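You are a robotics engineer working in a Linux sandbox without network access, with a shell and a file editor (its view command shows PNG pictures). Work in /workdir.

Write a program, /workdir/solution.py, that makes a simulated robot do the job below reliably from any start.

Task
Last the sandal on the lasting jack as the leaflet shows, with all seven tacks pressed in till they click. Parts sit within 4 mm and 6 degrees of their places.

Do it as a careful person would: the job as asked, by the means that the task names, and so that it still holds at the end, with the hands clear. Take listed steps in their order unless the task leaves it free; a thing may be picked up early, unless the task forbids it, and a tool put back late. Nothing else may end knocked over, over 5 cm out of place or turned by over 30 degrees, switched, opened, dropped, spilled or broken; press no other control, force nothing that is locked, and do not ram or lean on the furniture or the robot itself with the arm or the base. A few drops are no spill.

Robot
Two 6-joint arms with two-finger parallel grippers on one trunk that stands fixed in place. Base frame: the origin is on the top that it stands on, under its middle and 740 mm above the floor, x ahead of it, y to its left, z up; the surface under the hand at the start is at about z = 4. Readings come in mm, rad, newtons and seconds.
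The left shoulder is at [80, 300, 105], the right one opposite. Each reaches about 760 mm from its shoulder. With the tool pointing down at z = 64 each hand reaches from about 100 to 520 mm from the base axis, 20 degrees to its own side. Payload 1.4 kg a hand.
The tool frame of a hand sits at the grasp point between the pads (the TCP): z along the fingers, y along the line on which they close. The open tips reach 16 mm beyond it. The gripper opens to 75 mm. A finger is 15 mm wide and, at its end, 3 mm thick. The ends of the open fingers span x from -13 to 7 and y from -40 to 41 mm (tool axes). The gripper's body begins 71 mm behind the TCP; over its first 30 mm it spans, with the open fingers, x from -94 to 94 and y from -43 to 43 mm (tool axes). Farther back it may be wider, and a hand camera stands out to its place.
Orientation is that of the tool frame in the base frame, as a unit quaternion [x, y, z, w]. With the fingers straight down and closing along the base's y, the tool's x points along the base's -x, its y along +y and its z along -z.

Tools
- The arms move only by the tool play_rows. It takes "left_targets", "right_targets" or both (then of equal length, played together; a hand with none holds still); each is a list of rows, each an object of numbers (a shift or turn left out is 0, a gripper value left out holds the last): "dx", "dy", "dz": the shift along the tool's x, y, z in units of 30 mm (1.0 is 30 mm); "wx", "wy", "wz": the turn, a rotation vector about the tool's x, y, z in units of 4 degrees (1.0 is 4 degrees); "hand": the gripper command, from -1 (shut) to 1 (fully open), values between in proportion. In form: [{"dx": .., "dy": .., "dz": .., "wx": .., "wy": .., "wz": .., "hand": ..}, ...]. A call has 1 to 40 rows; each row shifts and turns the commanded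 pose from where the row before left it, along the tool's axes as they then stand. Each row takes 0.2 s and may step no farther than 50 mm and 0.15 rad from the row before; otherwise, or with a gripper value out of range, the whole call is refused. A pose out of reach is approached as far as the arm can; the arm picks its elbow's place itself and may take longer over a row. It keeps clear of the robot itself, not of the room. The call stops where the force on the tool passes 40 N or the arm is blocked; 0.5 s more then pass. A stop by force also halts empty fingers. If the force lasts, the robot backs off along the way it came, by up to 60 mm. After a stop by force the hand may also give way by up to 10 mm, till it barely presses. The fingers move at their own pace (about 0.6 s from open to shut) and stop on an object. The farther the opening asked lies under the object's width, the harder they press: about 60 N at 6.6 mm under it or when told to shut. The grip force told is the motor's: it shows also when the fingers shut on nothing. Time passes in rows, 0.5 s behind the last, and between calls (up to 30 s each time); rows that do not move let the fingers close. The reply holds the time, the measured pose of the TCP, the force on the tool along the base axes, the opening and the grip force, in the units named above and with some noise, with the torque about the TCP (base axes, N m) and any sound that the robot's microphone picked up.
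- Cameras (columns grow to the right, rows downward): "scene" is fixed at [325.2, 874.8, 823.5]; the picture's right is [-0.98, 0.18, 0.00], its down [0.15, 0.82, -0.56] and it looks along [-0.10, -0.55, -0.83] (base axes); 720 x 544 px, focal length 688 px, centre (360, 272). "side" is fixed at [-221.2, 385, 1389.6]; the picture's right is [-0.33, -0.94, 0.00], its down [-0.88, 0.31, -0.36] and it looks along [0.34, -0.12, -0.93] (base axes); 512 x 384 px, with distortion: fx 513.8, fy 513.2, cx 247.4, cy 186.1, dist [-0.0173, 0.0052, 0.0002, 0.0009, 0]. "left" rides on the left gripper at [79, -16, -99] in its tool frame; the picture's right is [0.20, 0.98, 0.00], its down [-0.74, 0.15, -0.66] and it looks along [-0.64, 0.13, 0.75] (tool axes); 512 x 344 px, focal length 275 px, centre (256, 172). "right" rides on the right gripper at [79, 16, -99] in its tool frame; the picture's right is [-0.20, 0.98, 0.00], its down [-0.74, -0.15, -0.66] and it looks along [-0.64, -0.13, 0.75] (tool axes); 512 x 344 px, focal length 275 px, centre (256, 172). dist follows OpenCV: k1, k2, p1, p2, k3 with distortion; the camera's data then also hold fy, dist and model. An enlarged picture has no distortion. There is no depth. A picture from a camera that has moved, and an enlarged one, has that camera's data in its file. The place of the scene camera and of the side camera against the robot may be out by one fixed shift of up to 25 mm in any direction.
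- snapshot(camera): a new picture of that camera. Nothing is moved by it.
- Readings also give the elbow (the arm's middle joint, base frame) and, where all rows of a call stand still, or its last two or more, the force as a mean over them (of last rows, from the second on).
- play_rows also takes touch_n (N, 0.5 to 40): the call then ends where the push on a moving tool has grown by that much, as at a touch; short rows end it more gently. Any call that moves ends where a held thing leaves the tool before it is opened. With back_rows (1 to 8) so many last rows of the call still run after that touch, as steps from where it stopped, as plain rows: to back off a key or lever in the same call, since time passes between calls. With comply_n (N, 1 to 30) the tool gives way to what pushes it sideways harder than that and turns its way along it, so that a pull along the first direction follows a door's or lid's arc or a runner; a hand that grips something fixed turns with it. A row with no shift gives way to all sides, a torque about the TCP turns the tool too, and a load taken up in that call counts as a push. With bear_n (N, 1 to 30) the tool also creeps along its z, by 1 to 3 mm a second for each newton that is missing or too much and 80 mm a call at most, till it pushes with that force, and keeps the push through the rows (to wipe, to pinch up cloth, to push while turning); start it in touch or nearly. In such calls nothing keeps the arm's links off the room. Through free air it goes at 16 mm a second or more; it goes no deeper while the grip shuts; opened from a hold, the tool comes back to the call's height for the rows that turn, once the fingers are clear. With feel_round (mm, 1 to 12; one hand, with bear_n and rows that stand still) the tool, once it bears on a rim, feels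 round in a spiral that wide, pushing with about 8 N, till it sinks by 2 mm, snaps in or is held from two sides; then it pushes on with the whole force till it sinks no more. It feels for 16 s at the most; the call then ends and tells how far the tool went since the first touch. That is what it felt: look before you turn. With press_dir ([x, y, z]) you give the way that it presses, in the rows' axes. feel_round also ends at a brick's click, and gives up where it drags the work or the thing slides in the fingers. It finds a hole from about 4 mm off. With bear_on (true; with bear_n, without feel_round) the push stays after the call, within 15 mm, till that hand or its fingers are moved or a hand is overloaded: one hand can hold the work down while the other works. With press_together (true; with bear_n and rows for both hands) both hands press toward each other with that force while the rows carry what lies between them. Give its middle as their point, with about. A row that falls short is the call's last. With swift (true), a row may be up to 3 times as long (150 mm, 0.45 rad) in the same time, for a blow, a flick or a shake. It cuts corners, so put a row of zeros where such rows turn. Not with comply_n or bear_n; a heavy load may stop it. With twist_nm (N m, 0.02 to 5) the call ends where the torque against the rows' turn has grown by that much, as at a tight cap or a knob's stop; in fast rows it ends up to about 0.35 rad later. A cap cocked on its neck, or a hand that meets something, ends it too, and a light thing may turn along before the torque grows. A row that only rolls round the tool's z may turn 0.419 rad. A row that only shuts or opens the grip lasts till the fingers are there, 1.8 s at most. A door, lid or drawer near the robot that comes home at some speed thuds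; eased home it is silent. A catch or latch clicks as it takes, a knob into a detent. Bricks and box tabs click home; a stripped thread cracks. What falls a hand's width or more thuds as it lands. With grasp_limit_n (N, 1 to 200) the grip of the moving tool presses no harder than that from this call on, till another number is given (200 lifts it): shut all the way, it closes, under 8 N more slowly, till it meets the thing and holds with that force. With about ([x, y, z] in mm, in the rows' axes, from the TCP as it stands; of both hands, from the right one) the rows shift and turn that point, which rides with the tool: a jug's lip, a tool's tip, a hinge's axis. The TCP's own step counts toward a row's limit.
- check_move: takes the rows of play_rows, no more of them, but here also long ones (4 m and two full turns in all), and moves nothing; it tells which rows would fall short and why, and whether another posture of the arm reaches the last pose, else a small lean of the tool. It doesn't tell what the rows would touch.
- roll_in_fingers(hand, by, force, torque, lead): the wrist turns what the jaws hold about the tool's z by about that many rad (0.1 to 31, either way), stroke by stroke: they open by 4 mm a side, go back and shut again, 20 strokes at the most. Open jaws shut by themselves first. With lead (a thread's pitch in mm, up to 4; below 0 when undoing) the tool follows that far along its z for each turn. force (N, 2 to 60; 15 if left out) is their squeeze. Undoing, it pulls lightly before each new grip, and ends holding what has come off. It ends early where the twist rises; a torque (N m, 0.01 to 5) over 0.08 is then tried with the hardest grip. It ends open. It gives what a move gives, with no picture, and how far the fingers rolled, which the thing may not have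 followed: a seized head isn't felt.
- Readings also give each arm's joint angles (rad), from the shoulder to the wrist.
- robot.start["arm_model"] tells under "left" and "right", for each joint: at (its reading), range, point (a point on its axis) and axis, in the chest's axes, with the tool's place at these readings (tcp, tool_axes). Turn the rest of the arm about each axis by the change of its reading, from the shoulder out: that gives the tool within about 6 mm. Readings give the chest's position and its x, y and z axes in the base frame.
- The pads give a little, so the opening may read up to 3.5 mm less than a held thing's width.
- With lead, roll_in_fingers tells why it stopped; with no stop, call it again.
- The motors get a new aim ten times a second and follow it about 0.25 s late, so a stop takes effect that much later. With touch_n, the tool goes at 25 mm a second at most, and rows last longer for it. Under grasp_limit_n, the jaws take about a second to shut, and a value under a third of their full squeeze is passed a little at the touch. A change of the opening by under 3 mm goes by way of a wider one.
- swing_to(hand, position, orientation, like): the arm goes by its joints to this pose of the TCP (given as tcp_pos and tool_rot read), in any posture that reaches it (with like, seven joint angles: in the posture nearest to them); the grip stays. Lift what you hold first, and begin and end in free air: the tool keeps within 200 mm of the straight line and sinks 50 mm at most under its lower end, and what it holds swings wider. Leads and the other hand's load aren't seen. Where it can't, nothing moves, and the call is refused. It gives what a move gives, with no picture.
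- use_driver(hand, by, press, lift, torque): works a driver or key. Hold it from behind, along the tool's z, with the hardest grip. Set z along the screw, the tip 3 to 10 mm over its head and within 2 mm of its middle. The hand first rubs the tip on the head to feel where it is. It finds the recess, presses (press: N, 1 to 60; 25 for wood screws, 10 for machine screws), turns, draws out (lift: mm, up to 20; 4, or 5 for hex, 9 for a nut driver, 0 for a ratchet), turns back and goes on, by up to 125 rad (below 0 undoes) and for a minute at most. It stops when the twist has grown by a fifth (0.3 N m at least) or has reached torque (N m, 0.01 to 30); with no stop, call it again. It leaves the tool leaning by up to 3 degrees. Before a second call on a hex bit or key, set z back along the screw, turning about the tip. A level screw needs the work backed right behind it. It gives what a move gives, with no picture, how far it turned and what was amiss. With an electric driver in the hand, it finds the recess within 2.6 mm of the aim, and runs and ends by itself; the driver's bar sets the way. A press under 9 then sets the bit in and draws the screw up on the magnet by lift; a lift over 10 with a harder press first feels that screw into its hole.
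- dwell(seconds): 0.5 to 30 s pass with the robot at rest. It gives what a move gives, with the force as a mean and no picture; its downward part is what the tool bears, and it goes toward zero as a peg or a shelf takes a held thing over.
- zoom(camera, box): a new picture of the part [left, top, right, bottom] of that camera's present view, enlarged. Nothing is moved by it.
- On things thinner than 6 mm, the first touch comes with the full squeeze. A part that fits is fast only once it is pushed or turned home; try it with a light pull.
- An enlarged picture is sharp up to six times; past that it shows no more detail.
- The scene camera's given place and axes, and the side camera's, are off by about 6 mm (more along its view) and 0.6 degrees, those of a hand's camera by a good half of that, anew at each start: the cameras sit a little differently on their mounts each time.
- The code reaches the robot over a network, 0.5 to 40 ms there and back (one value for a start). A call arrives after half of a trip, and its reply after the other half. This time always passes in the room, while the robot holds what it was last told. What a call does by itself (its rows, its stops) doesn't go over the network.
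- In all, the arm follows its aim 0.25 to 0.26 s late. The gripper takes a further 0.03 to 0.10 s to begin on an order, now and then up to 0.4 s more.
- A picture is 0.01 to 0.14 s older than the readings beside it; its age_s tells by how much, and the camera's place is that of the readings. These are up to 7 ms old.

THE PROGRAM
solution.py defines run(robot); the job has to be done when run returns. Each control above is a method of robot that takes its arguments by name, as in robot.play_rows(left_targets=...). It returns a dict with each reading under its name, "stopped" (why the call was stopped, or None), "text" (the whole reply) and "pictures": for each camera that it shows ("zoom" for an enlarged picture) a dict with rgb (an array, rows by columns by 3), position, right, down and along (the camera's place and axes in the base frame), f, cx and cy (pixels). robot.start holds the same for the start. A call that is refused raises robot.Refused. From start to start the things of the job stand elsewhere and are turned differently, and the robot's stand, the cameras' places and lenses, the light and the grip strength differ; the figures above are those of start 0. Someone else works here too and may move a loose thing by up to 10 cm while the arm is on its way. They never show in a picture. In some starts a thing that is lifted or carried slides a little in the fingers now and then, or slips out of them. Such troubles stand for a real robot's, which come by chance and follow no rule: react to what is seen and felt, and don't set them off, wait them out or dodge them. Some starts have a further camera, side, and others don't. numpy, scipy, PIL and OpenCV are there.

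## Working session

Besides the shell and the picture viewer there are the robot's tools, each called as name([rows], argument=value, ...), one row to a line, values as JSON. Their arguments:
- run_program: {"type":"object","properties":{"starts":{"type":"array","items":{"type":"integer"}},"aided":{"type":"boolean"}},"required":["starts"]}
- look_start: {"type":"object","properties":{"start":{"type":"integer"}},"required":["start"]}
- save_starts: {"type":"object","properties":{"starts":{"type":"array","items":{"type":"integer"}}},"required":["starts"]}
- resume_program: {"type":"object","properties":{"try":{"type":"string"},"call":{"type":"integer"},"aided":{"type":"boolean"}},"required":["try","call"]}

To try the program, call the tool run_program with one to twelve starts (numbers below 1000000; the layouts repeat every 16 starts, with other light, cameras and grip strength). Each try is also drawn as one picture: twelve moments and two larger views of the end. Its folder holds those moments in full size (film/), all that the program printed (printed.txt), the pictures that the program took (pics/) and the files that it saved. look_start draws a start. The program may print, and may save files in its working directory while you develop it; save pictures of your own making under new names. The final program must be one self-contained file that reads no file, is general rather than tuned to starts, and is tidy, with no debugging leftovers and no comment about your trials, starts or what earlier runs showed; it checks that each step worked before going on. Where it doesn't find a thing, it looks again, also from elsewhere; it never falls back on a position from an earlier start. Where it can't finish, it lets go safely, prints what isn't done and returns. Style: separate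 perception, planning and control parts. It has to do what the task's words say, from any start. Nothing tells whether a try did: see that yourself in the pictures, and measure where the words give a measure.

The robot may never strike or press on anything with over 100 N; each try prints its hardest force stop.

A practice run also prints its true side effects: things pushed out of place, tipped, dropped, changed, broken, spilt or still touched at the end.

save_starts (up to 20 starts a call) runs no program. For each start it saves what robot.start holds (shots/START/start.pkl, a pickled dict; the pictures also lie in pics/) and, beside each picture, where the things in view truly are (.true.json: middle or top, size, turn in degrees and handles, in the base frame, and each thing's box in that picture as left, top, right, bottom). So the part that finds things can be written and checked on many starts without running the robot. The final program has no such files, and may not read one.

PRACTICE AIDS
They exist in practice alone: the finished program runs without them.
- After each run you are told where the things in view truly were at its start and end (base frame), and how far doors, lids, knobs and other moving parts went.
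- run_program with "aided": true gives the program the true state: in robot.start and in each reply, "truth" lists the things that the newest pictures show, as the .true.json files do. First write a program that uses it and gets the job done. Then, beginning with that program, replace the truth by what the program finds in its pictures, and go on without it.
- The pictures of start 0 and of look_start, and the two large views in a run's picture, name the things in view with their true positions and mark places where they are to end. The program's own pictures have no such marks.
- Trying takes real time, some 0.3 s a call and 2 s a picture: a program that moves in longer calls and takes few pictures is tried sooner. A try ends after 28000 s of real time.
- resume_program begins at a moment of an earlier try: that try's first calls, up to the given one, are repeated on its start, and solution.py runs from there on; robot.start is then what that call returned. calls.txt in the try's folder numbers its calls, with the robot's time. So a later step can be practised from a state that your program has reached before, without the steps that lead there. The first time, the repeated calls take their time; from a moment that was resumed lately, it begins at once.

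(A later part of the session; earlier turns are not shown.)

```bash
cd /workdir && ls src exp && wc -l src/*.py && cat src/h_job.py
```

```text
exp:
base.py
e1.py
e2.py
e3.py
e4.py
m1.py
m2.py
m3.py
m4.py
m5.py
masks.pkl

src:
a_geom.py
b0_mesh.py
b1_parts.py
b2_grasps.py
c1_calib.py
c2_fit.py
c3_search.py
d1_room.py
d2_transfer.py
e_arm.py
f_look.py
g_hands.py
h_job.py
   185 src/a_geom.py
    96 src/b0_mesh.py
   142 src/b1_parts.py
   143 src/b2_grasps.py
   287 src/c1_calib.py
   192 src/c2_fit.py
   281 src/c3_search.py
   188 src/d1_room.py
   514 src/d2_transfer.py
   272 src/e_arm.py
   120 src/f_look.py
   148 src/g_hands.py
   251 src/h_job.py
  2819 total
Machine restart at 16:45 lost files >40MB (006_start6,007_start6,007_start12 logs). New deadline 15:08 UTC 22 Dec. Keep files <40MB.
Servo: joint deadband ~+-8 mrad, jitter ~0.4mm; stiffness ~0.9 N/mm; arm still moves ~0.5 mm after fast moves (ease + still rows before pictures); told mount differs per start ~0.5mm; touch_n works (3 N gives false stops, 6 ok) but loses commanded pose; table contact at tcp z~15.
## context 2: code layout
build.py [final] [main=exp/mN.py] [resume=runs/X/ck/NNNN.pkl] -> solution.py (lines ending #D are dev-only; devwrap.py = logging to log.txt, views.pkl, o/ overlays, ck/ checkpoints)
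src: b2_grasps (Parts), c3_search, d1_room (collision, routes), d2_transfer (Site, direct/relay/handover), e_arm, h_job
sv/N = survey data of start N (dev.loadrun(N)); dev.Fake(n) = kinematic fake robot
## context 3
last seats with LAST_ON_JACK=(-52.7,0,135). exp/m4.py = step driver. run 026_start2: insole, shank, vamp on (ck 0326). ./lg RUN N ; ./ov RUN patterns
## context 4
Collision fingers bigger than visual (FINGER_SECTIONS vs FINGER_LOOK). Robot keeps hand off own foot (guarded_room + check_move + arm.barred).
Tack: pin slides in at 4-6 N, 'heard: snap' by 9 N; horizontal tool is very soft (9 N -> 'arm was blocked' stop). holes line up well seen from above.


# ======================================================================
# Control: bringing a held thing to its place, by sight
# ======================================================================

class Mounting:
    """A held thing on its way onto the jack or the last (the base). The other arm watches from the side.

    Poses of the thing, and the focus (the points that matter most once it is in place), are in the base's frame.
    """

    def __init__(self, job, work, place, focus, border):
        self.job, self.scene, self.work, self.thing, self.arm = job, job.scene, work, work.arm.held, work.arm
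        self.shape, self.base = self.scene.base_for(self.thing)
        self.way = inv(self.base) @ work.way
        self.focus, self.border, self.views, self.offsets = np.array(focus, float), border, [], {}
        self.own = apply(inv(self.way[-1] if place is None else place), focus)
        self.along = X if self.thing.part in SLIDING else Z

    def tool(self, T):
        """The tool pose that gives the thing this pose on the base."""
        return self.base @ T @ inv(self.arm.in_hand)

    def miss(self, T):
        """How far the thing's points of the focus are from where the pose T puts them."""
        return apply(inv(self.base) @ self.thing.pose, self.own) - apply(T, self.own)

    def look(self, arm):
        return arm.look(np.r_[apply(self.base, self.focus), apply(self.thing.pose, self.own)], self.border)

    def measure_afresh(self, reach, goal):
        """Measures from the sides that tell most, for a thing that is next lined up at the goal.

        These pictures are kept till the thing touches something, since one side alone tells little of depth.
        """
        watcher, views = self.arm.partner, []
        tools = np.array([self.arm.pose, self.tool(goal), self.tool(self.way[-1])])
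        focus = apply(self.base @ goal, self.own)
        for q in plan_watch(self.scene, watcher, (self.shape, self.base), focus, tools, self.base[:3, :3] @ self.along):
            if joint_span(q, watcher.q) > 1:
                offset = self.offsets.get(watcher.hand.stand, np.eye(4))
                self.job.go(watcher, q, OPEN)
                self.offsets[watcher.hand.stand] = offset
            views.append(self.look(watcher))
        self.views = views + [self.look(self.arm)]
        self.fit([self.views], reach)

    def measure(self, reach=3):
        fresh = [self.look(arm) for arm in (self.arm.partner, self.arm) if not arm.parked]
        self.fit([self.views + fresh, fresh], reach)

    def fit(self, choices, reach):
        """Updates the poses of the base and of the thing in the fingers; they may be off by about reach (mm)."""
        arm, name, found = self.arm, self.thing.part.name, []
        for views, reach in ((choices[0], reach), (choices[-1], reach + 6)):
            loose, offsets = 1 if self.views else reach / 9, dict(self.offsets)
            base = Body(self.shape, self.base, (1 if self.views else 0.2) * np.array([4, 4, 3, 0.012, 0.012, 0.03]))
            held = Body(self.thing.part.mesh, arm.in_hand, loose * np.array([4, 1.5, 4, 0.05, 0.15, 0.05]), arm.name)
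            base, held = fit_shapes([base, held], views, reach, samples=450, offsets=offsets)
            say("  measured %d %.2f %.2f | %.2f %.2f" % (len(views), base.support, base.seen, held.support, held.seen), "base", (apply(inv(self.base) @ base.pose, self.focus) - self.focus).mean(0).round(1), (rotvec(inv(self.base) @ base.pose) / DEG).round(1), "held", (apply(held.pose, self.own) - apply(arm.in_hand, self.own)).mean(0).round(1), (rotvec(held.pose @ inv(arm.in_hand)) / DEG).round(1), base.slips.get(arm.partner.hand.stand))  #D
            for view in choices[-1]:  #D
                draw("m", view, [(self.shape, base.drawn[view]), (self.thing.part.mesh, held.drawn[view])])  #D
            found.append((base.support + held.support - 0.1 * len(found), base, held, offsets))
            if min(base.support, held.support) > 0.6:
                break
        _, base, held, self.offsets = max(found, key=lambda fit: fit[0])
        if held.support < 0.45:
            raise Trouble(f"the {name} is not held as it should be")
        if base.support < 0.45:
            raise Trouble(f"the place for the {name} is not where it was")
        self.base = base.pose
        arm.hold(self.thing, held.pose)
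        if self.thing.part is not LAST:
            self.scene.move_assembly(base.pose)

    def come_near(self):
        self.job.reach(self.arm, self.tool(self.way[0]))
        self.measure_afresh(8, self.way[1])

    def line_up(self, T, within=0.5):
        """Moves the thing freely to a pose, and corrects it by sight."""
        self.arm.move([self.tool(T)], 8)
        for _ in range(3):
            self.settle(T, within)
            if self.views:
                self.measure()
            else:
                self.measure_afresh(4, T)
            miss = self.miss(T)
            say("  lined up", miss.round(1).tolist())  #D
            if np.linalg.norm(miss - 0.7 * np.outer(miss @ self.along, self.along), axis=1).max() < 1.6 * within:
                return
        self.settle(T, within)

    def settle(self, T, within):
        self.arm.settle(self.tool(T), apply(self.arm.in_hand, self.own.mean(0)), within, self.base[:3, :3] @ self.along)

    def go_on(self, poses, step=4):
        """Moves the thing on through poses, where it may touch. Returns how far it stays from the last one."""
        self.arm.move([self.tool(T) for T in poses], step, free=False)
        self.views = []
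        say("  short", self.miss(poses[-1]).round(1).tolist(), (rotvec(inv(self.base @ poses[-1]) @ self.thing.pose) / DEG).round(1), self.arm.force)  #D
        return self.miss(poses[-1]).mean(0)

    def thread(self, above, depth, circles=(0.8, 1.4, 2.0)):
        """Lowers the thing from a pose by a depth at which holes and pins have met.

        Where it is held up, it feels round in circles; if that fails, it is lifted and tried again a little aside.
        """
        inside = shifted(above, -depth * Z)
        for aside in np.r_[[0 * Z, 0 * Z], 1.2 * compass(4)]:
            self.line_up(shifted(above, aside))
            short = self.go_on([shifted(inside, aside)])
            for radius in circles:
                if short[2] > 1.7:
                    short = self.go_on(shifted(inside, aside + radius * compass(8)[np.r_[0:8, 0]]), 1.0)
            self.measure()
            miss = self.miss(inside)
            say("  threaded", miss.round(1).tolist())  #D
            if miss[:, 2].max() < 2.2 and np.linalg.norm(miss[:, :2], axis=1).max() < 3:
                return
        raise Trouble(f"the {self.thing.part.name} does not go on")

    def release(self, rest):
        """Lets go of the thing, which is to settle in the pose rest. Returns the pose in which it is then seen."""
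        guesses = [rest, inv(self.base) @ self.thing.pose]
        self.job.let_go(self.arm, self.work)
        self.thing.pose, self.border = self.base @ rest, self.border + 10
        views = [self.look(arm) for arm in (self.arm.partner, self.arm) if not arm.parked]
        return self.job.inspect(self.thing, views, guesses, self.offsets)


# ======================================================================
# The job
# ======================================================================

def laid_flat(T, z):
    return pose([T[0, 3], T[1, 3], z], rot(Z * math.atan2(T[1, 0], T[0, 0])))


class Job(Handling):
    def inspect(self, thing, views, guesses, offsets):
        """Measures a thing on the jack or the last, together with what it is on. Returns its pose there."""
        part, (shape, base), found = thing.part, self.scene.base_for(thing), []
        for reach, guess in itertools.product((3.5, 9), guesses):
            bodies = [Body(shape, base, (1.5, 1.5, 1, 0.01, 0.01, 0.02)),
                      Body(part.mesh, base @ guess, reach * np.array([0.8, 0.8, 0.8, 0.012, 0.012, 0.012]))]
            under, fit = fit_shapes(bodies, views, reach, samples=450, offsets=dict(offsets))
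            say("  inspected %.2f %.2f | %.2f %.2f" % (under.support, under.seen, fit.support, fit.seen), dpose(under.pose, fit.pose))  #D
            found.append((under.support + fit.support - 0.03 * len(found), under, fit))
            if min(under.support, fit.support) > 0.72:
                break
        _, under, fit = max(found, key=lambda fit: fit[0])
        for view in views:  #D
            draw("i", view, [(shape, under.drawn[view]), (part.mesh, fit.drawn[view])])  #D
        if fit.support < 0.45:
            self.seek_again(thing)
            raise Trouble(f"the {part.name} has not stayed where it was put")
        if part is not LAST:
            self.scene.move_assembly(under.pose)
        thing.pose = fit.pose
        return inv(under.pose) @ fit.pose

    def mount_last(self):
        last = self.scene.thing(LAST)
        work = self.fetch(last, goal_site(self.scene, last, pose()))
        checkpoint(self, "last held")  #D
        mounting = Mounting(self, work, None, [(-19.5, 0, 61), (19.5, 0, 61)], 75)
        mounting.come_near()
        mounting.thread(mounting.way[1], 10, ())
        for z in (17, 6, 0):
            mounting.go_on([shifted(LAST_ON_JACK, z * Z)])
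        mounting.release(LAST_ON_JACK)
        last.placed = True

    def mount_sheet(self, part):
        thing = self.scene.thing(part)
        work = self.fetch(thing, goal_site(self.scene, thing, PLACES[part]))
        checkpoint(self, part.name + " held")  #D
        mounting = Mounting(self, work, None, [(x, 0, 8) for x in PINS], 60 if part is INSOLE_PART else 35)
        mounting.come_near()
        mounting.thread(mounting.way[1], 8)
        mounting.release(laid_flat(mounting.way[-1], PLACES[part][2, 3]))
        thing.pose, thing.placed = self.scene.thing(LAST).pose @ PLACES[part], True

    def hang(self, thing):
        """Slides a strap or the heel piece onto the last, as far as the hold allows."""
        place = PLACES[thing.part]
        work = self.fetch(thing, goal_site(self.scene, thing, place))
        checkpoint(self, thing.part.name + " held")  #D
        mounting = Mounting(self, work, place, [(x, y, TAB_TOP) for x, y in HOLES[thing.part.name][:2]], 45)
        say("  way", mounting.way[:, :3, 3].round(1).tolist())  #D
        mounting.come_near()
        mounting.line_up(mounting.way[1], 0.7)
        mounting.go_on(mounting.way[2:], 6)
        mounting.measure()
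        return mounting.release(laid_flat(inv(mounting.base) @ thing.pose, TAB_TOP))

    def slide_home(self, thing):
        """Takes a strap or the heel piece where it hangs on the last, and slides it to its place."""
        place = PLACES[thing.part]
        plan = plan_direct(self.arms, *slide_sites(self.scene, thing, place))
        if plan is None:
            raise Trouble(f"no hand can slide the {thing.part.name} home")
        _, take, work = plan
        if not self.close_on(thing, take):
            self.let_go(take.arm, take)
            raise Trouble(f"the {thing.part.name} is not held as it should be")
        mounting = Mounting(self, work, place, [(x, y, TAB_TOP) for x, y in HOLES[thing.part.name][:2]], 45)
        mounting.measure_afresh(5, place)
        for T in mounting.way[:-1]:
            mounting.go_on([shifted(T, 1.3 * Z)], 6)
        mounting.along = Z
        mounting.line_up(shifted(place, 1.0 * Z))
        return mounting.release(laid_flat(inv(mounting.base) @ thing.pose, TAB_TOP))

    def fetch_tack(self, place):
        tacks = [t for t in self.scene.things if t.part is TACK and not t.placed]
        goal = goal_site(self.scene, tacks[0], place)
        plans = [plan_direct(self.arms, pick_site(self.scene, tack), goal) for tack in tacks]
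        say("  tack costs", [plan and round(plan[0], 1) for plan in plans])  #D
        return self.fetch(tacks[np.argmin([plan[0] if plan else np.inf for plan in plans])], goal)

    def drive_tack(self, hole):
        place = pose([*hole, TAB_TOP if hole[1] else INSOLE])
        work = self.fetch_tack(place)
        checkpoint(self, "tack held")  #D
        arm, tack = work.arm, work.arm.held
        mounting = Mounting(self, work, None, [apply(place, -TACK_PIN * Z)], 34)
        mounting.come_near()
        mounting.thread(mounting.way[1], 11.5)
        checkpoint(self, "tack threaded")  #D
        seat = shifted(mounting.way[-1], -5 * Z)
        for force in (0, 4, 8, 12, 16, 20, 25):
            arm.press(mounting.tool(seat), arm.in_hand[:3, 3], -force * Z)
            say("  pressed", force, mounting.miss(seat).round(1), arm.force, arm.sounds)  #D
            if arm.sounds:
                break
        arm.sounds = []
        mounting.measure()
        say("  pressed", mounting.miss(seat).round(1))  #D
        mounting.release(seat)
        tack.pose, tack.placed = self.scene.thing(LAST).pose @ place, True

    def mount_strap(self, part):
        thing = self.scene.thing(part)
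        self.hang(thing)
        checkpoint(self, part.name + " hung")  #D
        seen = self.slide_home(thing)
        thing.pose, thing.placed = self.scene.thing(LAST).pose @ laid_flat(seen, TAB_TOP), True
```

```bash
cd /workdir && cat src/g_hands.py src/e_arm.py
```

```text
# ======================================================================
# Control: taking things up, changing the hold, and bringing them to their places
# ======================================================================

class Handling(Lookout):
    def forget(self, thing):
        """Takes a thing that is not where it should be out of the scene."""
        self.scene.things.remove(thing)
        self.views = []

    def refit(self, thing, views, reach):
        """Updates the pose of a thing that is not in the hand which took the pictures."""
        leaning = all(abs(np.dot(rest[2, :3], thing.pose[2, :3])) < 0.995 for rest in thing.part.rests) and thing.part is not TACK
        tilt = 0.06 if leaning else 0.015
        fit = fit_shape(thing.part.mesh, thing.pose, views, reach, (8, 8, 2.5, tilt, tilt, 0.15), self.scene.blockers(thing))
        say("  refit", thing.part.name, round(fit.support, 2), round(fit.seen, 2), (thing.part.middle(fit.pose) - thing.middle).round(1), dpose(thing.pose, fit.pose))  #D
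        draw("refit", views[-1], [(thing.part.mesh, fit.pose)])  #D
        if fit.support < 0.45 or fit.seen < min(0.15, 6 / thing.part.radius) or shade(thing.part, fit.pose, views[-1]) < -0.3:
            return False
        thing.pose = fit.pose
        return True

    def seek_again(self, thing):
        """Looks for a thing around where it was."""
        self.views = []
        fit = self.examine(thing.part, thing.middle, [thing.pose], [thing])
        twin = any(t.part is thing.part and np.linalg.norm(t.middle - t.part.middle(fit.pose)) < 9 for t in self.scene.lying([thing]))
        if fit.merit > 0.68 and not twin:
            thing.pose = fit.pose
        else:
            self.scene.things.remove(thing)

    def feel_in_hand(self, arm, views, reach):
        """Updates the pose of the held thing in the fingers."""
        part = arm.held.part
        fit = fit_shape(part.mesh, arm.in_hand, views, reach, (3, 0.7, 3, 0.04, 0.12, 0.04), holder=arm.name)
        say("  in hand", part.name, round(fit.support, 2), round(fit.seen, 2), dpose(arm.in_hand @ pose(inv(arm.in_hand)[:3, 3]), fit.pose @ pose(inv(arm.in_hand)[:3, 3])))  #D
        draw("inhand", views[-1], [(part.mesh, views[-1].hand.tool @ fit.pose)])  #D
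        if fit.support < 0.4:
            return False
        arm.hold(arm.held, fit.pose)
        return True

    def close_on(self, thing, work):
        """Brings the open hand to a thing, by sight, and shuts it. Returns whether the fingers hold something."""
        arm, grasp, views = work.arm, work.grasp, []
        planned = thing.pose = work.way[-1]
        for back, reach in ((45, 8), (16, 3)):
            tool = shifted(thing.pose @ grasp.pose, -back * work.direction)
            if views:
                arm.move([tool])
            else:
                self.reach(arm, tool, work.opening)
            views.append(arm.look(apply(thing.pose, thing.part.corners), reach + 4))
            if not self.refit(thing, views, reach):
                arm.move([shifted(arm.pose, (back - 46) * work.direction)])
                self.seek_again(thing)
                raise Trouble(f"the {thing.part.name} is not where it was")
        if thing.part is TACK:
            thing.pose = spun_like(thing.pose, planned)
        tool = thing.pose @ grasp.pose
        above = shifted(tool, -2.5 * grasp.touching * work.direction)
        arm.move([above], 7, free=False)
        arm.settle(above, within=0.8, along=0.7 * work.direction, tries=4, free=False)
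        if grasp.touching:
            arm.touch_down(work.direction, 2.5)
        arm.grip(0, 60 if thing.part in (LAST, TACK) else 25)
        self.views = []
        in_hand = inv(arm.pose) @ thing.pose
        say("  shut", thing.part.name, arm.opening, _STATE["reply"][arm.name + "_gripper_force"], "for", round(grasp.width, 1), dpose(tool, arm.pose))  #D
        arm.grasp = grasp
        arm.hold(thing, squeezed(in_hand, inv(grasp.pose)))
        return grasp.width - 5.5 < arm.opening < grasp.width * 1.1 + 3

    def pick(self, thing, work):
        arm = work.arm
        say("PICK", thing.part.name, arm.name, "width %.1f open %.1f cost %.2f" % (work.grasp.width, work.opening, work.cost), (work.way[-1] @ work.grasp.pose)[:3, 2])  #D
        if self.close_on(thing, work):
            start = arm.pose
            arm.move([shifted(start, T[:3, 3] - work.way[-1][:3, 3]) for T in work.way[-2::-1]], 10)
            if self.feel_in_hand(arm, [arm.look(apply(thing.pose, thing.part.corners))], 4):
                return
            arm.move([shifted(start, 2 * Z)], 10, free=False)
        self.let_go(arm, work)
        self.seek_again(thing)
        raise Trouble(f"the {thing.part.name} is not held as it should be")

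    def let_go(self, arm, work):
        """Opens the hand and draws it back."""
        arm.hold(None)
        arm.relax()
        arm.grip(work.opening)
        arm.move([shifted(arm.pose, -45 * work.direction)], 12)

    def lay_down(self, work):
        arm, thing = work.arm, work.arm.held
        say("LAY", thing.part.name, work.way[-1][:3, 3])  #D
        self.reach(arm, work.way[0] @ inv(arm.in_hand))
        arm.move([shifted(work.way[-1], 4 * Z) @ inv(arm.in_hand)], 10)
        arm.touch_down(-Z, 4)
        self.let_go(arm, work)
        thing.pose, self.views = work.way[-1], []
        if not self.refit(thing, [arm.look(apply(thing.pose, thing.part.corners), 12)], 8):
            self.seek_again(thing)

    def hand_over(self, giver, T, goal):
        """Holds the thing up in the pose T, and has the other hand take it with a grasp that works at the goal."""
        thing, taker = giver.held, giver.partner
        say("HAND OVER", thing.part.name, T[:3, 3])  #D
        self.reach(giver, T @ inv(giver.in_hand))
        site = handover_site(self.scene, thing.part, thing.pose, giver, giver.q, giver.grasp, self.scene.hard_clouds([thing]))
        plan = plan_direct([taker], site, goal)
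        if plan is None:
            raise Trouble(f"the {taker.name} hand cannot get at the {thing.part.name}")
        if not self.close_on(thing, plan[1]):
            self.let_go(taker, plan[1])
            giver.hold(thing, giver.in_hand)
            raise Trouble(f"the {taker.name} hand has missed the {thing.part.name}")
        self.let_go(giver, Work(giver, giver.grasp, None, thing.pose[:3, :3] @ giver.grasp.approach, giver.grasp.width + 12, 0))
        self.park(giver)
        self.feel_in_hand(taker, [taker.look(apply(thing.pose, thing.part.corners))], 5)

    def fetch(self, thing, goal):
        """Gets a thing into a hand, with a hold that works at the goal. Returns the work to be done there."""
        for _ in range(7):
            if thing not in self.scene.things:
                raise Trouble(f"the {thing.part.name} is lost")
            arm = next((arm for arm in self.arms if arm.held is thing), None)
            if arm is None:
                work = plan_pick(self.scene, thing, goal)
                if work is None:
                    raise Trouble(f"no hand can get at the {thing.part.name}")
                self.pick(thing, work)
                continue
            hold = Work(arm, arm.grasp._replace(pose=inv(arm.in_hand), cost=0), None, None, None, 0)
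            work = goal.work(arm, hold.grasp)
            if work:
                return work
            change = plan_change_of_hold(self.scene, thing, [hold], goal) or plan_relay(self.scene, thing, [hold], None)
            if change is None:
                raise Trouble(f"there is no room to lay the {thing.part.name} down")
            if isinstance(change[2], Work):
                self.lay_down(change[2])
            else:
                self.hand_over(arm, change[2], goal)
        raise Trouble(f"no hold on the {thing.part.name} suits its place")


# ======================================================================
# Control: one arm with its gripper and its camera
# ======================================================================

class Trouble(Exception):
    """A step did not go as planned."""


class Stopped(Trouble):
    """The robot ended a move before its last row."""


def eased(length):
    """The shares of a way at which its rows end; the length is given in longest rows."""
    for count in itertools.count(1):
        k = np.arange(count)
        pace = np.minimum(np.minimum((k + 1) / 2.2, ((count - k) / 3.6) ** 1.6), 1)
        if pace.sum() >= length:
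            return np.cumsum(pace) / pace.sum()


class Arm:
    """Poses and joint angles are the true ones, by the calibration, unless they are called readings."""

    STIFFNESS = np.array([80, 80, 80, 10, 10, 10.0])        # N m / rad
    FRICTION = np.array([2.6, 5.5, 5.5, 4.5, 2.8, 2.7]) / 1000      # rad by which a moving joint trails
    STICTION = np.array([6, 10, 12, 10, 10, 8]) / 1000              # and by which a resting one may stick
    PARK = np.array([-0.5, 0.1, 1.4, 1.0, 1.57, 0])

    def __init__(self, robot, name):
        self.robot, self.name = robot, name
        self.kin = Kinematics(robot.start["arm_model"][name], np.round(np.array(robot.start["chest position"]) / 5) * 5)
        self.heading, self.bias, self.stand, self.held, self.in_hand = np.zeros(6), np.zeros(6), 0, None, None
        self.grasp = self.partner = None
        self.lens, self.mounts, self.barred, self.trail, self.snapped = robot.start["pictures"][name], [], [], [], False
        self.read(robot.start)
        self.command, self.parked = self.kin.forward(self.q_read), False
        self.calibration = Calibration(self.kin, inv(self.reading) @ told_pose(self.lens))
        self.balls = hand_balls(np.sign(self.calibration.told_mount[1, 3]))

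    def read(self, reply):
        self.reading = pose(reply[self.name + "_tcp_pos"], Rotation.from_quat(reply[self.name + "_tool_rot"]).as_matrix())
        self.q_read = self.kin.inverse(self.kin.level @ self.reading)
        self.opening, self.force = reply[self.name + "_opening"], np.array(reply[self.name + "_ft_force"])

    @property
    def q(self):
        return self.q_read + self.calibration.error(self.q_read, self.heading)

    @property
    def pose(self):
        return self.kin.forward(self.q)

    @property
    def camera(self):
        return self.pose @ self.calibration.mount()

    def learn_camera(self, views):
        """Takes the camera's told mount and its colour cast from all its pictures so far."""
        mounts = np.array(self.mounts)
        self.calibration.told_mount = pose(mounts[:, :3, 3].mean(0), Rotation.from_matrix(mounts[:, :3, :3]).mean().as_matrix())
        self.calibration.bench_hue = bench_hue(views)
        for view in views:
            view.update()

    def level(self, change):
        self.kin.level, self.command = change @ self.kin.level, change @ self.command

    def margin(self, q):
        """How far (rad) postures are from the joints' ends, and from those that the robot does not allow."""
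        margin = np.array(self.kin.margin(q - self.calibration.values[:6]))
        folded = (margin > 0) & ((q[..., 2] > 2.0) | (np.abs(q[..., 0]) > 1.5))
        if folded.any():
            room = guarded_room(self.kin, q[folded]) - 60 * np.maximum(q[folded][:, 2] - 2.45, 0)
            margin[folded] = np.minimum(margin[folded], LEAST_MARGIN + (room + 12) / 160)
        for barred in self.barred:
            margin = np.minimum(margin, joint_span(q, barred) / 200 - 0.1)
        return margin

    def hold(self, thing, in_hand=None):
        self.held, self.in_hand = thing, in_hand
        if thing:
            thing.pose = self.pose @ in_hand

    def give(self, q, force, point):
        """By how much the joints' commands must lead for a force (N) on the world at a point of the tool."""
        points, axes, tool = self.kin.joint_lines(q)
        return np.cross(axes, apply(tool, point) - points) @ force / 1000 / self.STIFFNESS

    def carrying(self, q):
        if not self.held or self.held.part is not LAST:
            return 0
        return self.give(q, LAST_WEIGHT * Z, apply(self.in_hand, LAST_BALANCE))

    def rows(self, commands):
        steps = [inv(a) @ b for a, b in zip([self.command, *commands], commands)]
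        values = [np.r_[step[:3, 3] / 30, rotvec(step) / (4 * DEG)].tolist() for step in steps]
        return [dict(zip(("dx", "dy", "dz", "wx", "wy", "wz"), row)) for row in values]

    def play(self, commands, opening=None, **options):
        """Plays commanded poses as rows."""
        rows, self.command = self.rows(commands), commands[-1]
        if opening is not None:
            rows[0]["hand"] = float(np.clip(2 * opening / OPEN - 1, -1, 1))
        self.stand, self.parked = self.stand + 1, False
        for first in range(0, len(rows), 40):
            reply = self.robot.play_rows(**{self.name + "_targets": rows[first:first + 40]}, **options)
            self.read(reply)
            self.partner.read(reply)
            self.snapped |= any(word in line for line in reply["text"].splitlines() if "heard" in line for word in ("snap", "click"))
            if reply["stopped"]:
                self.command = self.kin.forward(self.q_read)
                raise Stopped(f"the {self.name} arm was stopped: {reply['stopped']}")

    def follow(self, path, opening=None, press=None, free=True):
        """Goes through postures, one a row. Each joint's command leads by what its friction and its load take.

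        press adds a lead for each row. Only a free arm learns from where it comes to rest.
        """
        q, start, heading, commands = self.q, self.q_read, self.heading, []
        lead = self.kin.inverse(self.command) - self.q_read - self.carrying(q) - self.bias
        lead = np.clip(lead, -self.STICTION, self.STICTION)
        for k, target in enumerate(path):
            way = np.sign(target - q) * (np.abs(target - q) > 0.0005)
            lead = np.where(way == 0, lead, way * np.maximum(way * lead, self.FRICTION))
            q, heading = np.where(way == 0, q, target), np.where(way == 0, heading, way)
            reading = q - self.calibration.error(q, heading)
            commands.append(reading + lead + self.bias + self.carrying(q) + (0 if press is None else press[k]))
        servo = dict(arm=self.name, before=self.q_read, old=self.kin.inverse(self.command), commands=np.array(commands), target=path[-1] - self.calibration.error(path[-1], heading), bias=self.bias, carrying=self.carrying(q), free=free, press=press)  #D
        self.check(np.array(commands))
        before = start if len(path) < 3 else reading - 0.01 * heading
        self.heading = self.heading if len(path) < 3 else heading
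        try:
            self.play(self.kin.forward(np.array(commands)), opening)
        finally:
            self.heading = np.clip(self.heading + (self.q_read - before) / self.calibration.PLAY[0], -1, 1)
            if self.held:
                self.held.pose = self.pose @ self.in_hand
        keep_servo(dict(servo, after=self.q_read))  #D
        if free:
            lead, moved = commands[-1] - self.q_read - self.carrying(q), self.q_read - start
            trust = np.where(np.abs(moved).max() > 0.1, 0.6, 0.3) * (moved * heading > 0.002)
            self.bias = self.bias + trust * (lead - heading * self.FRICTION - self.bias)
            self.bias = np.clip(self.bias, lead - self.STICTION, lead + self.STICTION).clip(-0.06, 0.06)

    def check(self, postures):
        """Asks the robot about a way that leads close to the arm's own foot, and bars the postures that it refuses."""
        rooms = guarded_room(self.kin, postures)
        if rooms.min() < 40:
            some = postures[::-1][::len(postures) // 40 + 1][::-1]
            if "fall short" in self.robot.check_move(**{self.name + "_targets": self.rows(self.kin.forward(some))})["text"]:
                self.barred.append(postures[rooms.argmin()] + self.q - self.q_read)
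                raise Trouble(f"the {self.name} arm may not go so near the robot")

    def paced(self, postures, step):
        """Rows along a fine chain of postures that start and end gently."""
        if np.isnan(postures).any() or self.margin(postures[1:]).min() < min(self.margin(postures[0]), 0) - 0.01:
            raise Trouble(f"the {self.name} arm cannot reach that far")
        tools = self.kin.forward(postures)
        gaps = np.array([gap(a, b) for a, b in zip(tools, tools[1:])])
        run = np.r_[0, np.cumsum(np.max(gaps / [step, min(0.125, step / 180)], 1) + 1e-9)]
        marks = eased(run[-1]) * run[-1]
        return np.column_stack([np.interp(marks, run, joint) for joint in postures.T])

    def travel(self, route, opening=None):
        step, self.trail = 26 if self.held and self.held.part is LAST else 43, []
        self.follow(np.concatenate([self.paced(np.linspace(a, b, 30), step) for a, b in zip([self.q] + route, route)]), opening)

    def line(self, poses, step):
        poses = [self.pose] + list(poses)
        self.trail += poses[:-1]
        fine = [blend(a, b, share) for a, b in zip(poses, poses[1:]) for share in np.arange(6) / 6] + poses[-1:]
        return self.paced(self.kin.inverse(np.array(fine)), step)

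    def move(self, poses, step=14, opening=None, free=True):
        """Moves the tool in straight lines through poses."""
        self.follow(self.line(poses, step), opening, free=free)

    def back_out(self):
        """Goes back, without the loops, along the straight moves made since the tool was last in free air."""
        poses, k = [self.pose], len(self.trail)
        while k > 0:
            k = next((n for n in range(k) if gap(self.trail[n], poses[-1])[0] < 9), k - 1)
            poses.append(self.trail[k])
        if len(poses) > 1:
            self.move(poses[1:], 8, free=False)
        self.trail = []

    def settle(self, T, point=(0, 0, 8), within=0.5, along=Z, tries=8, free=True):
        """Nudges the arm till a point of the tool is where the pose T puts it; along one direction it may be farther off.

        The joints stick and slip, so each nudge uses only the few that promise the least scatter.
        """
        weights = np.eye(3) - 0.7 * np.outer(along, along)
        for attempt in range(tries):
            q, now = self.q, self.pose
            miss = np.r_[weights @ (apply(T, point) - apply(now, point)), 25 * rotvec(T @ inv(now))]
            say("    settle", miss.round(1))  #D
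            if np.linalg.norm(miss) > 4 or np.linalg.norm(miss[3:]) > 0.8:
                self.move([T], 8, free=free)
            elif np.linalg.norm(miss[:3]) < within * (1 + attempt / 10):
                break
            else:
                points, axes, _ = self.kin.joint_lines(q)
                levers, best = np.c_[np.cross(axes, apply(now, point) - points) @ weights, 25 * axes], (np.inf, 0)
                for joints in (list(c) for n in (1, 2, 3) for c in itertools.combinations(range(6), n)):
                    turns = np.zeros(6)
                    turns[joints] = np.linalg.lstsq(levers[joints].T, miss, rcond=None)[0]
                    cost = ((turns @ levers - miss) ** 2).sum() + ((0.0016 * levers[joints]) ** 2).sum() + 200 * turns @ turns
                    best = (cost, turns) if cost < best[0] else best
                self.follow([q + best[1]], free=free)

    def grip(self, opening, force=200):
        self.play([self.command], opening, grasp_limit_n=force)

    def touch_down(self, direction, expected, most=8.0):
        """Creeps along a direction till the tool is held up, about the expected distance on. Returns how far it went."""
        start, ahead = self.pose, expected + 1.5
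        while True:
            self.move([shifted(start, ahead * direction)], 4, free=False)
            gone = np.dot(self.pose[:3, 3] - start[:3, 3], direction)
            say("  touch", round(ahead, 1), round(gone, 1), self.force)  #D
            if ahead - gone > 1.4 or ahead > expected + most:
                return gone
            ahead += 2.0

    def press(self, poses, point, force, step=4):
        """Moves through poses while a point of the tool pushes with a force (N). A soft posture may give up under it."""
        path = self.line(poses, step)
        path = np.r_[path, path[-1:]]
        shares = np.minimum(0.5 + np.arange(len(path)) / 4, 1)
        with contextlib.suppress(Stopped):
            self.follow(path, press=np.outer(shares, self.give(path[-1], force, point)), free=False)

    def relax(self):
        """Takes away what the command leads by, so that the tool presses on nothing."""
        self.play([self.kin.forward(self.q_read + self.bias + self.carrying(self.q))])

    def look(self, points=None, border=6.0):
        """A picture, enlarged so that it just holds these points with a border (mm) around them."""
        width, height = self.lens["rgb"].shape[1::-1]
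        span = width
        if points is not None:
            seen = apply(inv(self.camera), points)
            depth = np.maximum(seen[:, 2:], 30)
            pixels = self.lens["f"] * seen[:, :2] / depth + [self.lens["cx"], self.lens["cy"]]
            margin = self.lens["f"] * border / depth
            low, high = np.maximum((pixels - margin).min(0), 0), np.minimum((pixels + margin).max(0), [width, height])
            span = max(((high - low) * [1, width / height]).max(), width / 6)
        if span > 0.85 * width:
            picture = self.robot.snapshot(camera=self.name)["pictures"][self.name]
        else:
            size = np.array([span, span * height / width])
            corner = np.clip((low + high - size) / 2, 0, [width, height] - size)
            picture = self.robot.zoom(camera=self.name, box=[float(v) for v in np.r_[corner, corner + size]])["pictures"]["zoom"]
        self.mounts.append(inv(self.reading) @ told_pose(picture))
        view = View(picture, self.calibration, self.heading, self.hand, self.beside)
        keep_view(self, view)  #D
        return view

    @property
    def hand(self):
        return Hand(self.name, (self.name, self.stand), self.pose, self.opening, self.held and (self.held.part.mesh, self.in_hand))

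    @property
    def beside(self):
        return None if self.partner.parked else self.partner.hand

    def viewpoint(self, q):
        return Viewpoint(self.lens, self.calibration.mount(), self.hand._replace(tool=self.kin.forward(q)), self.beside)
```

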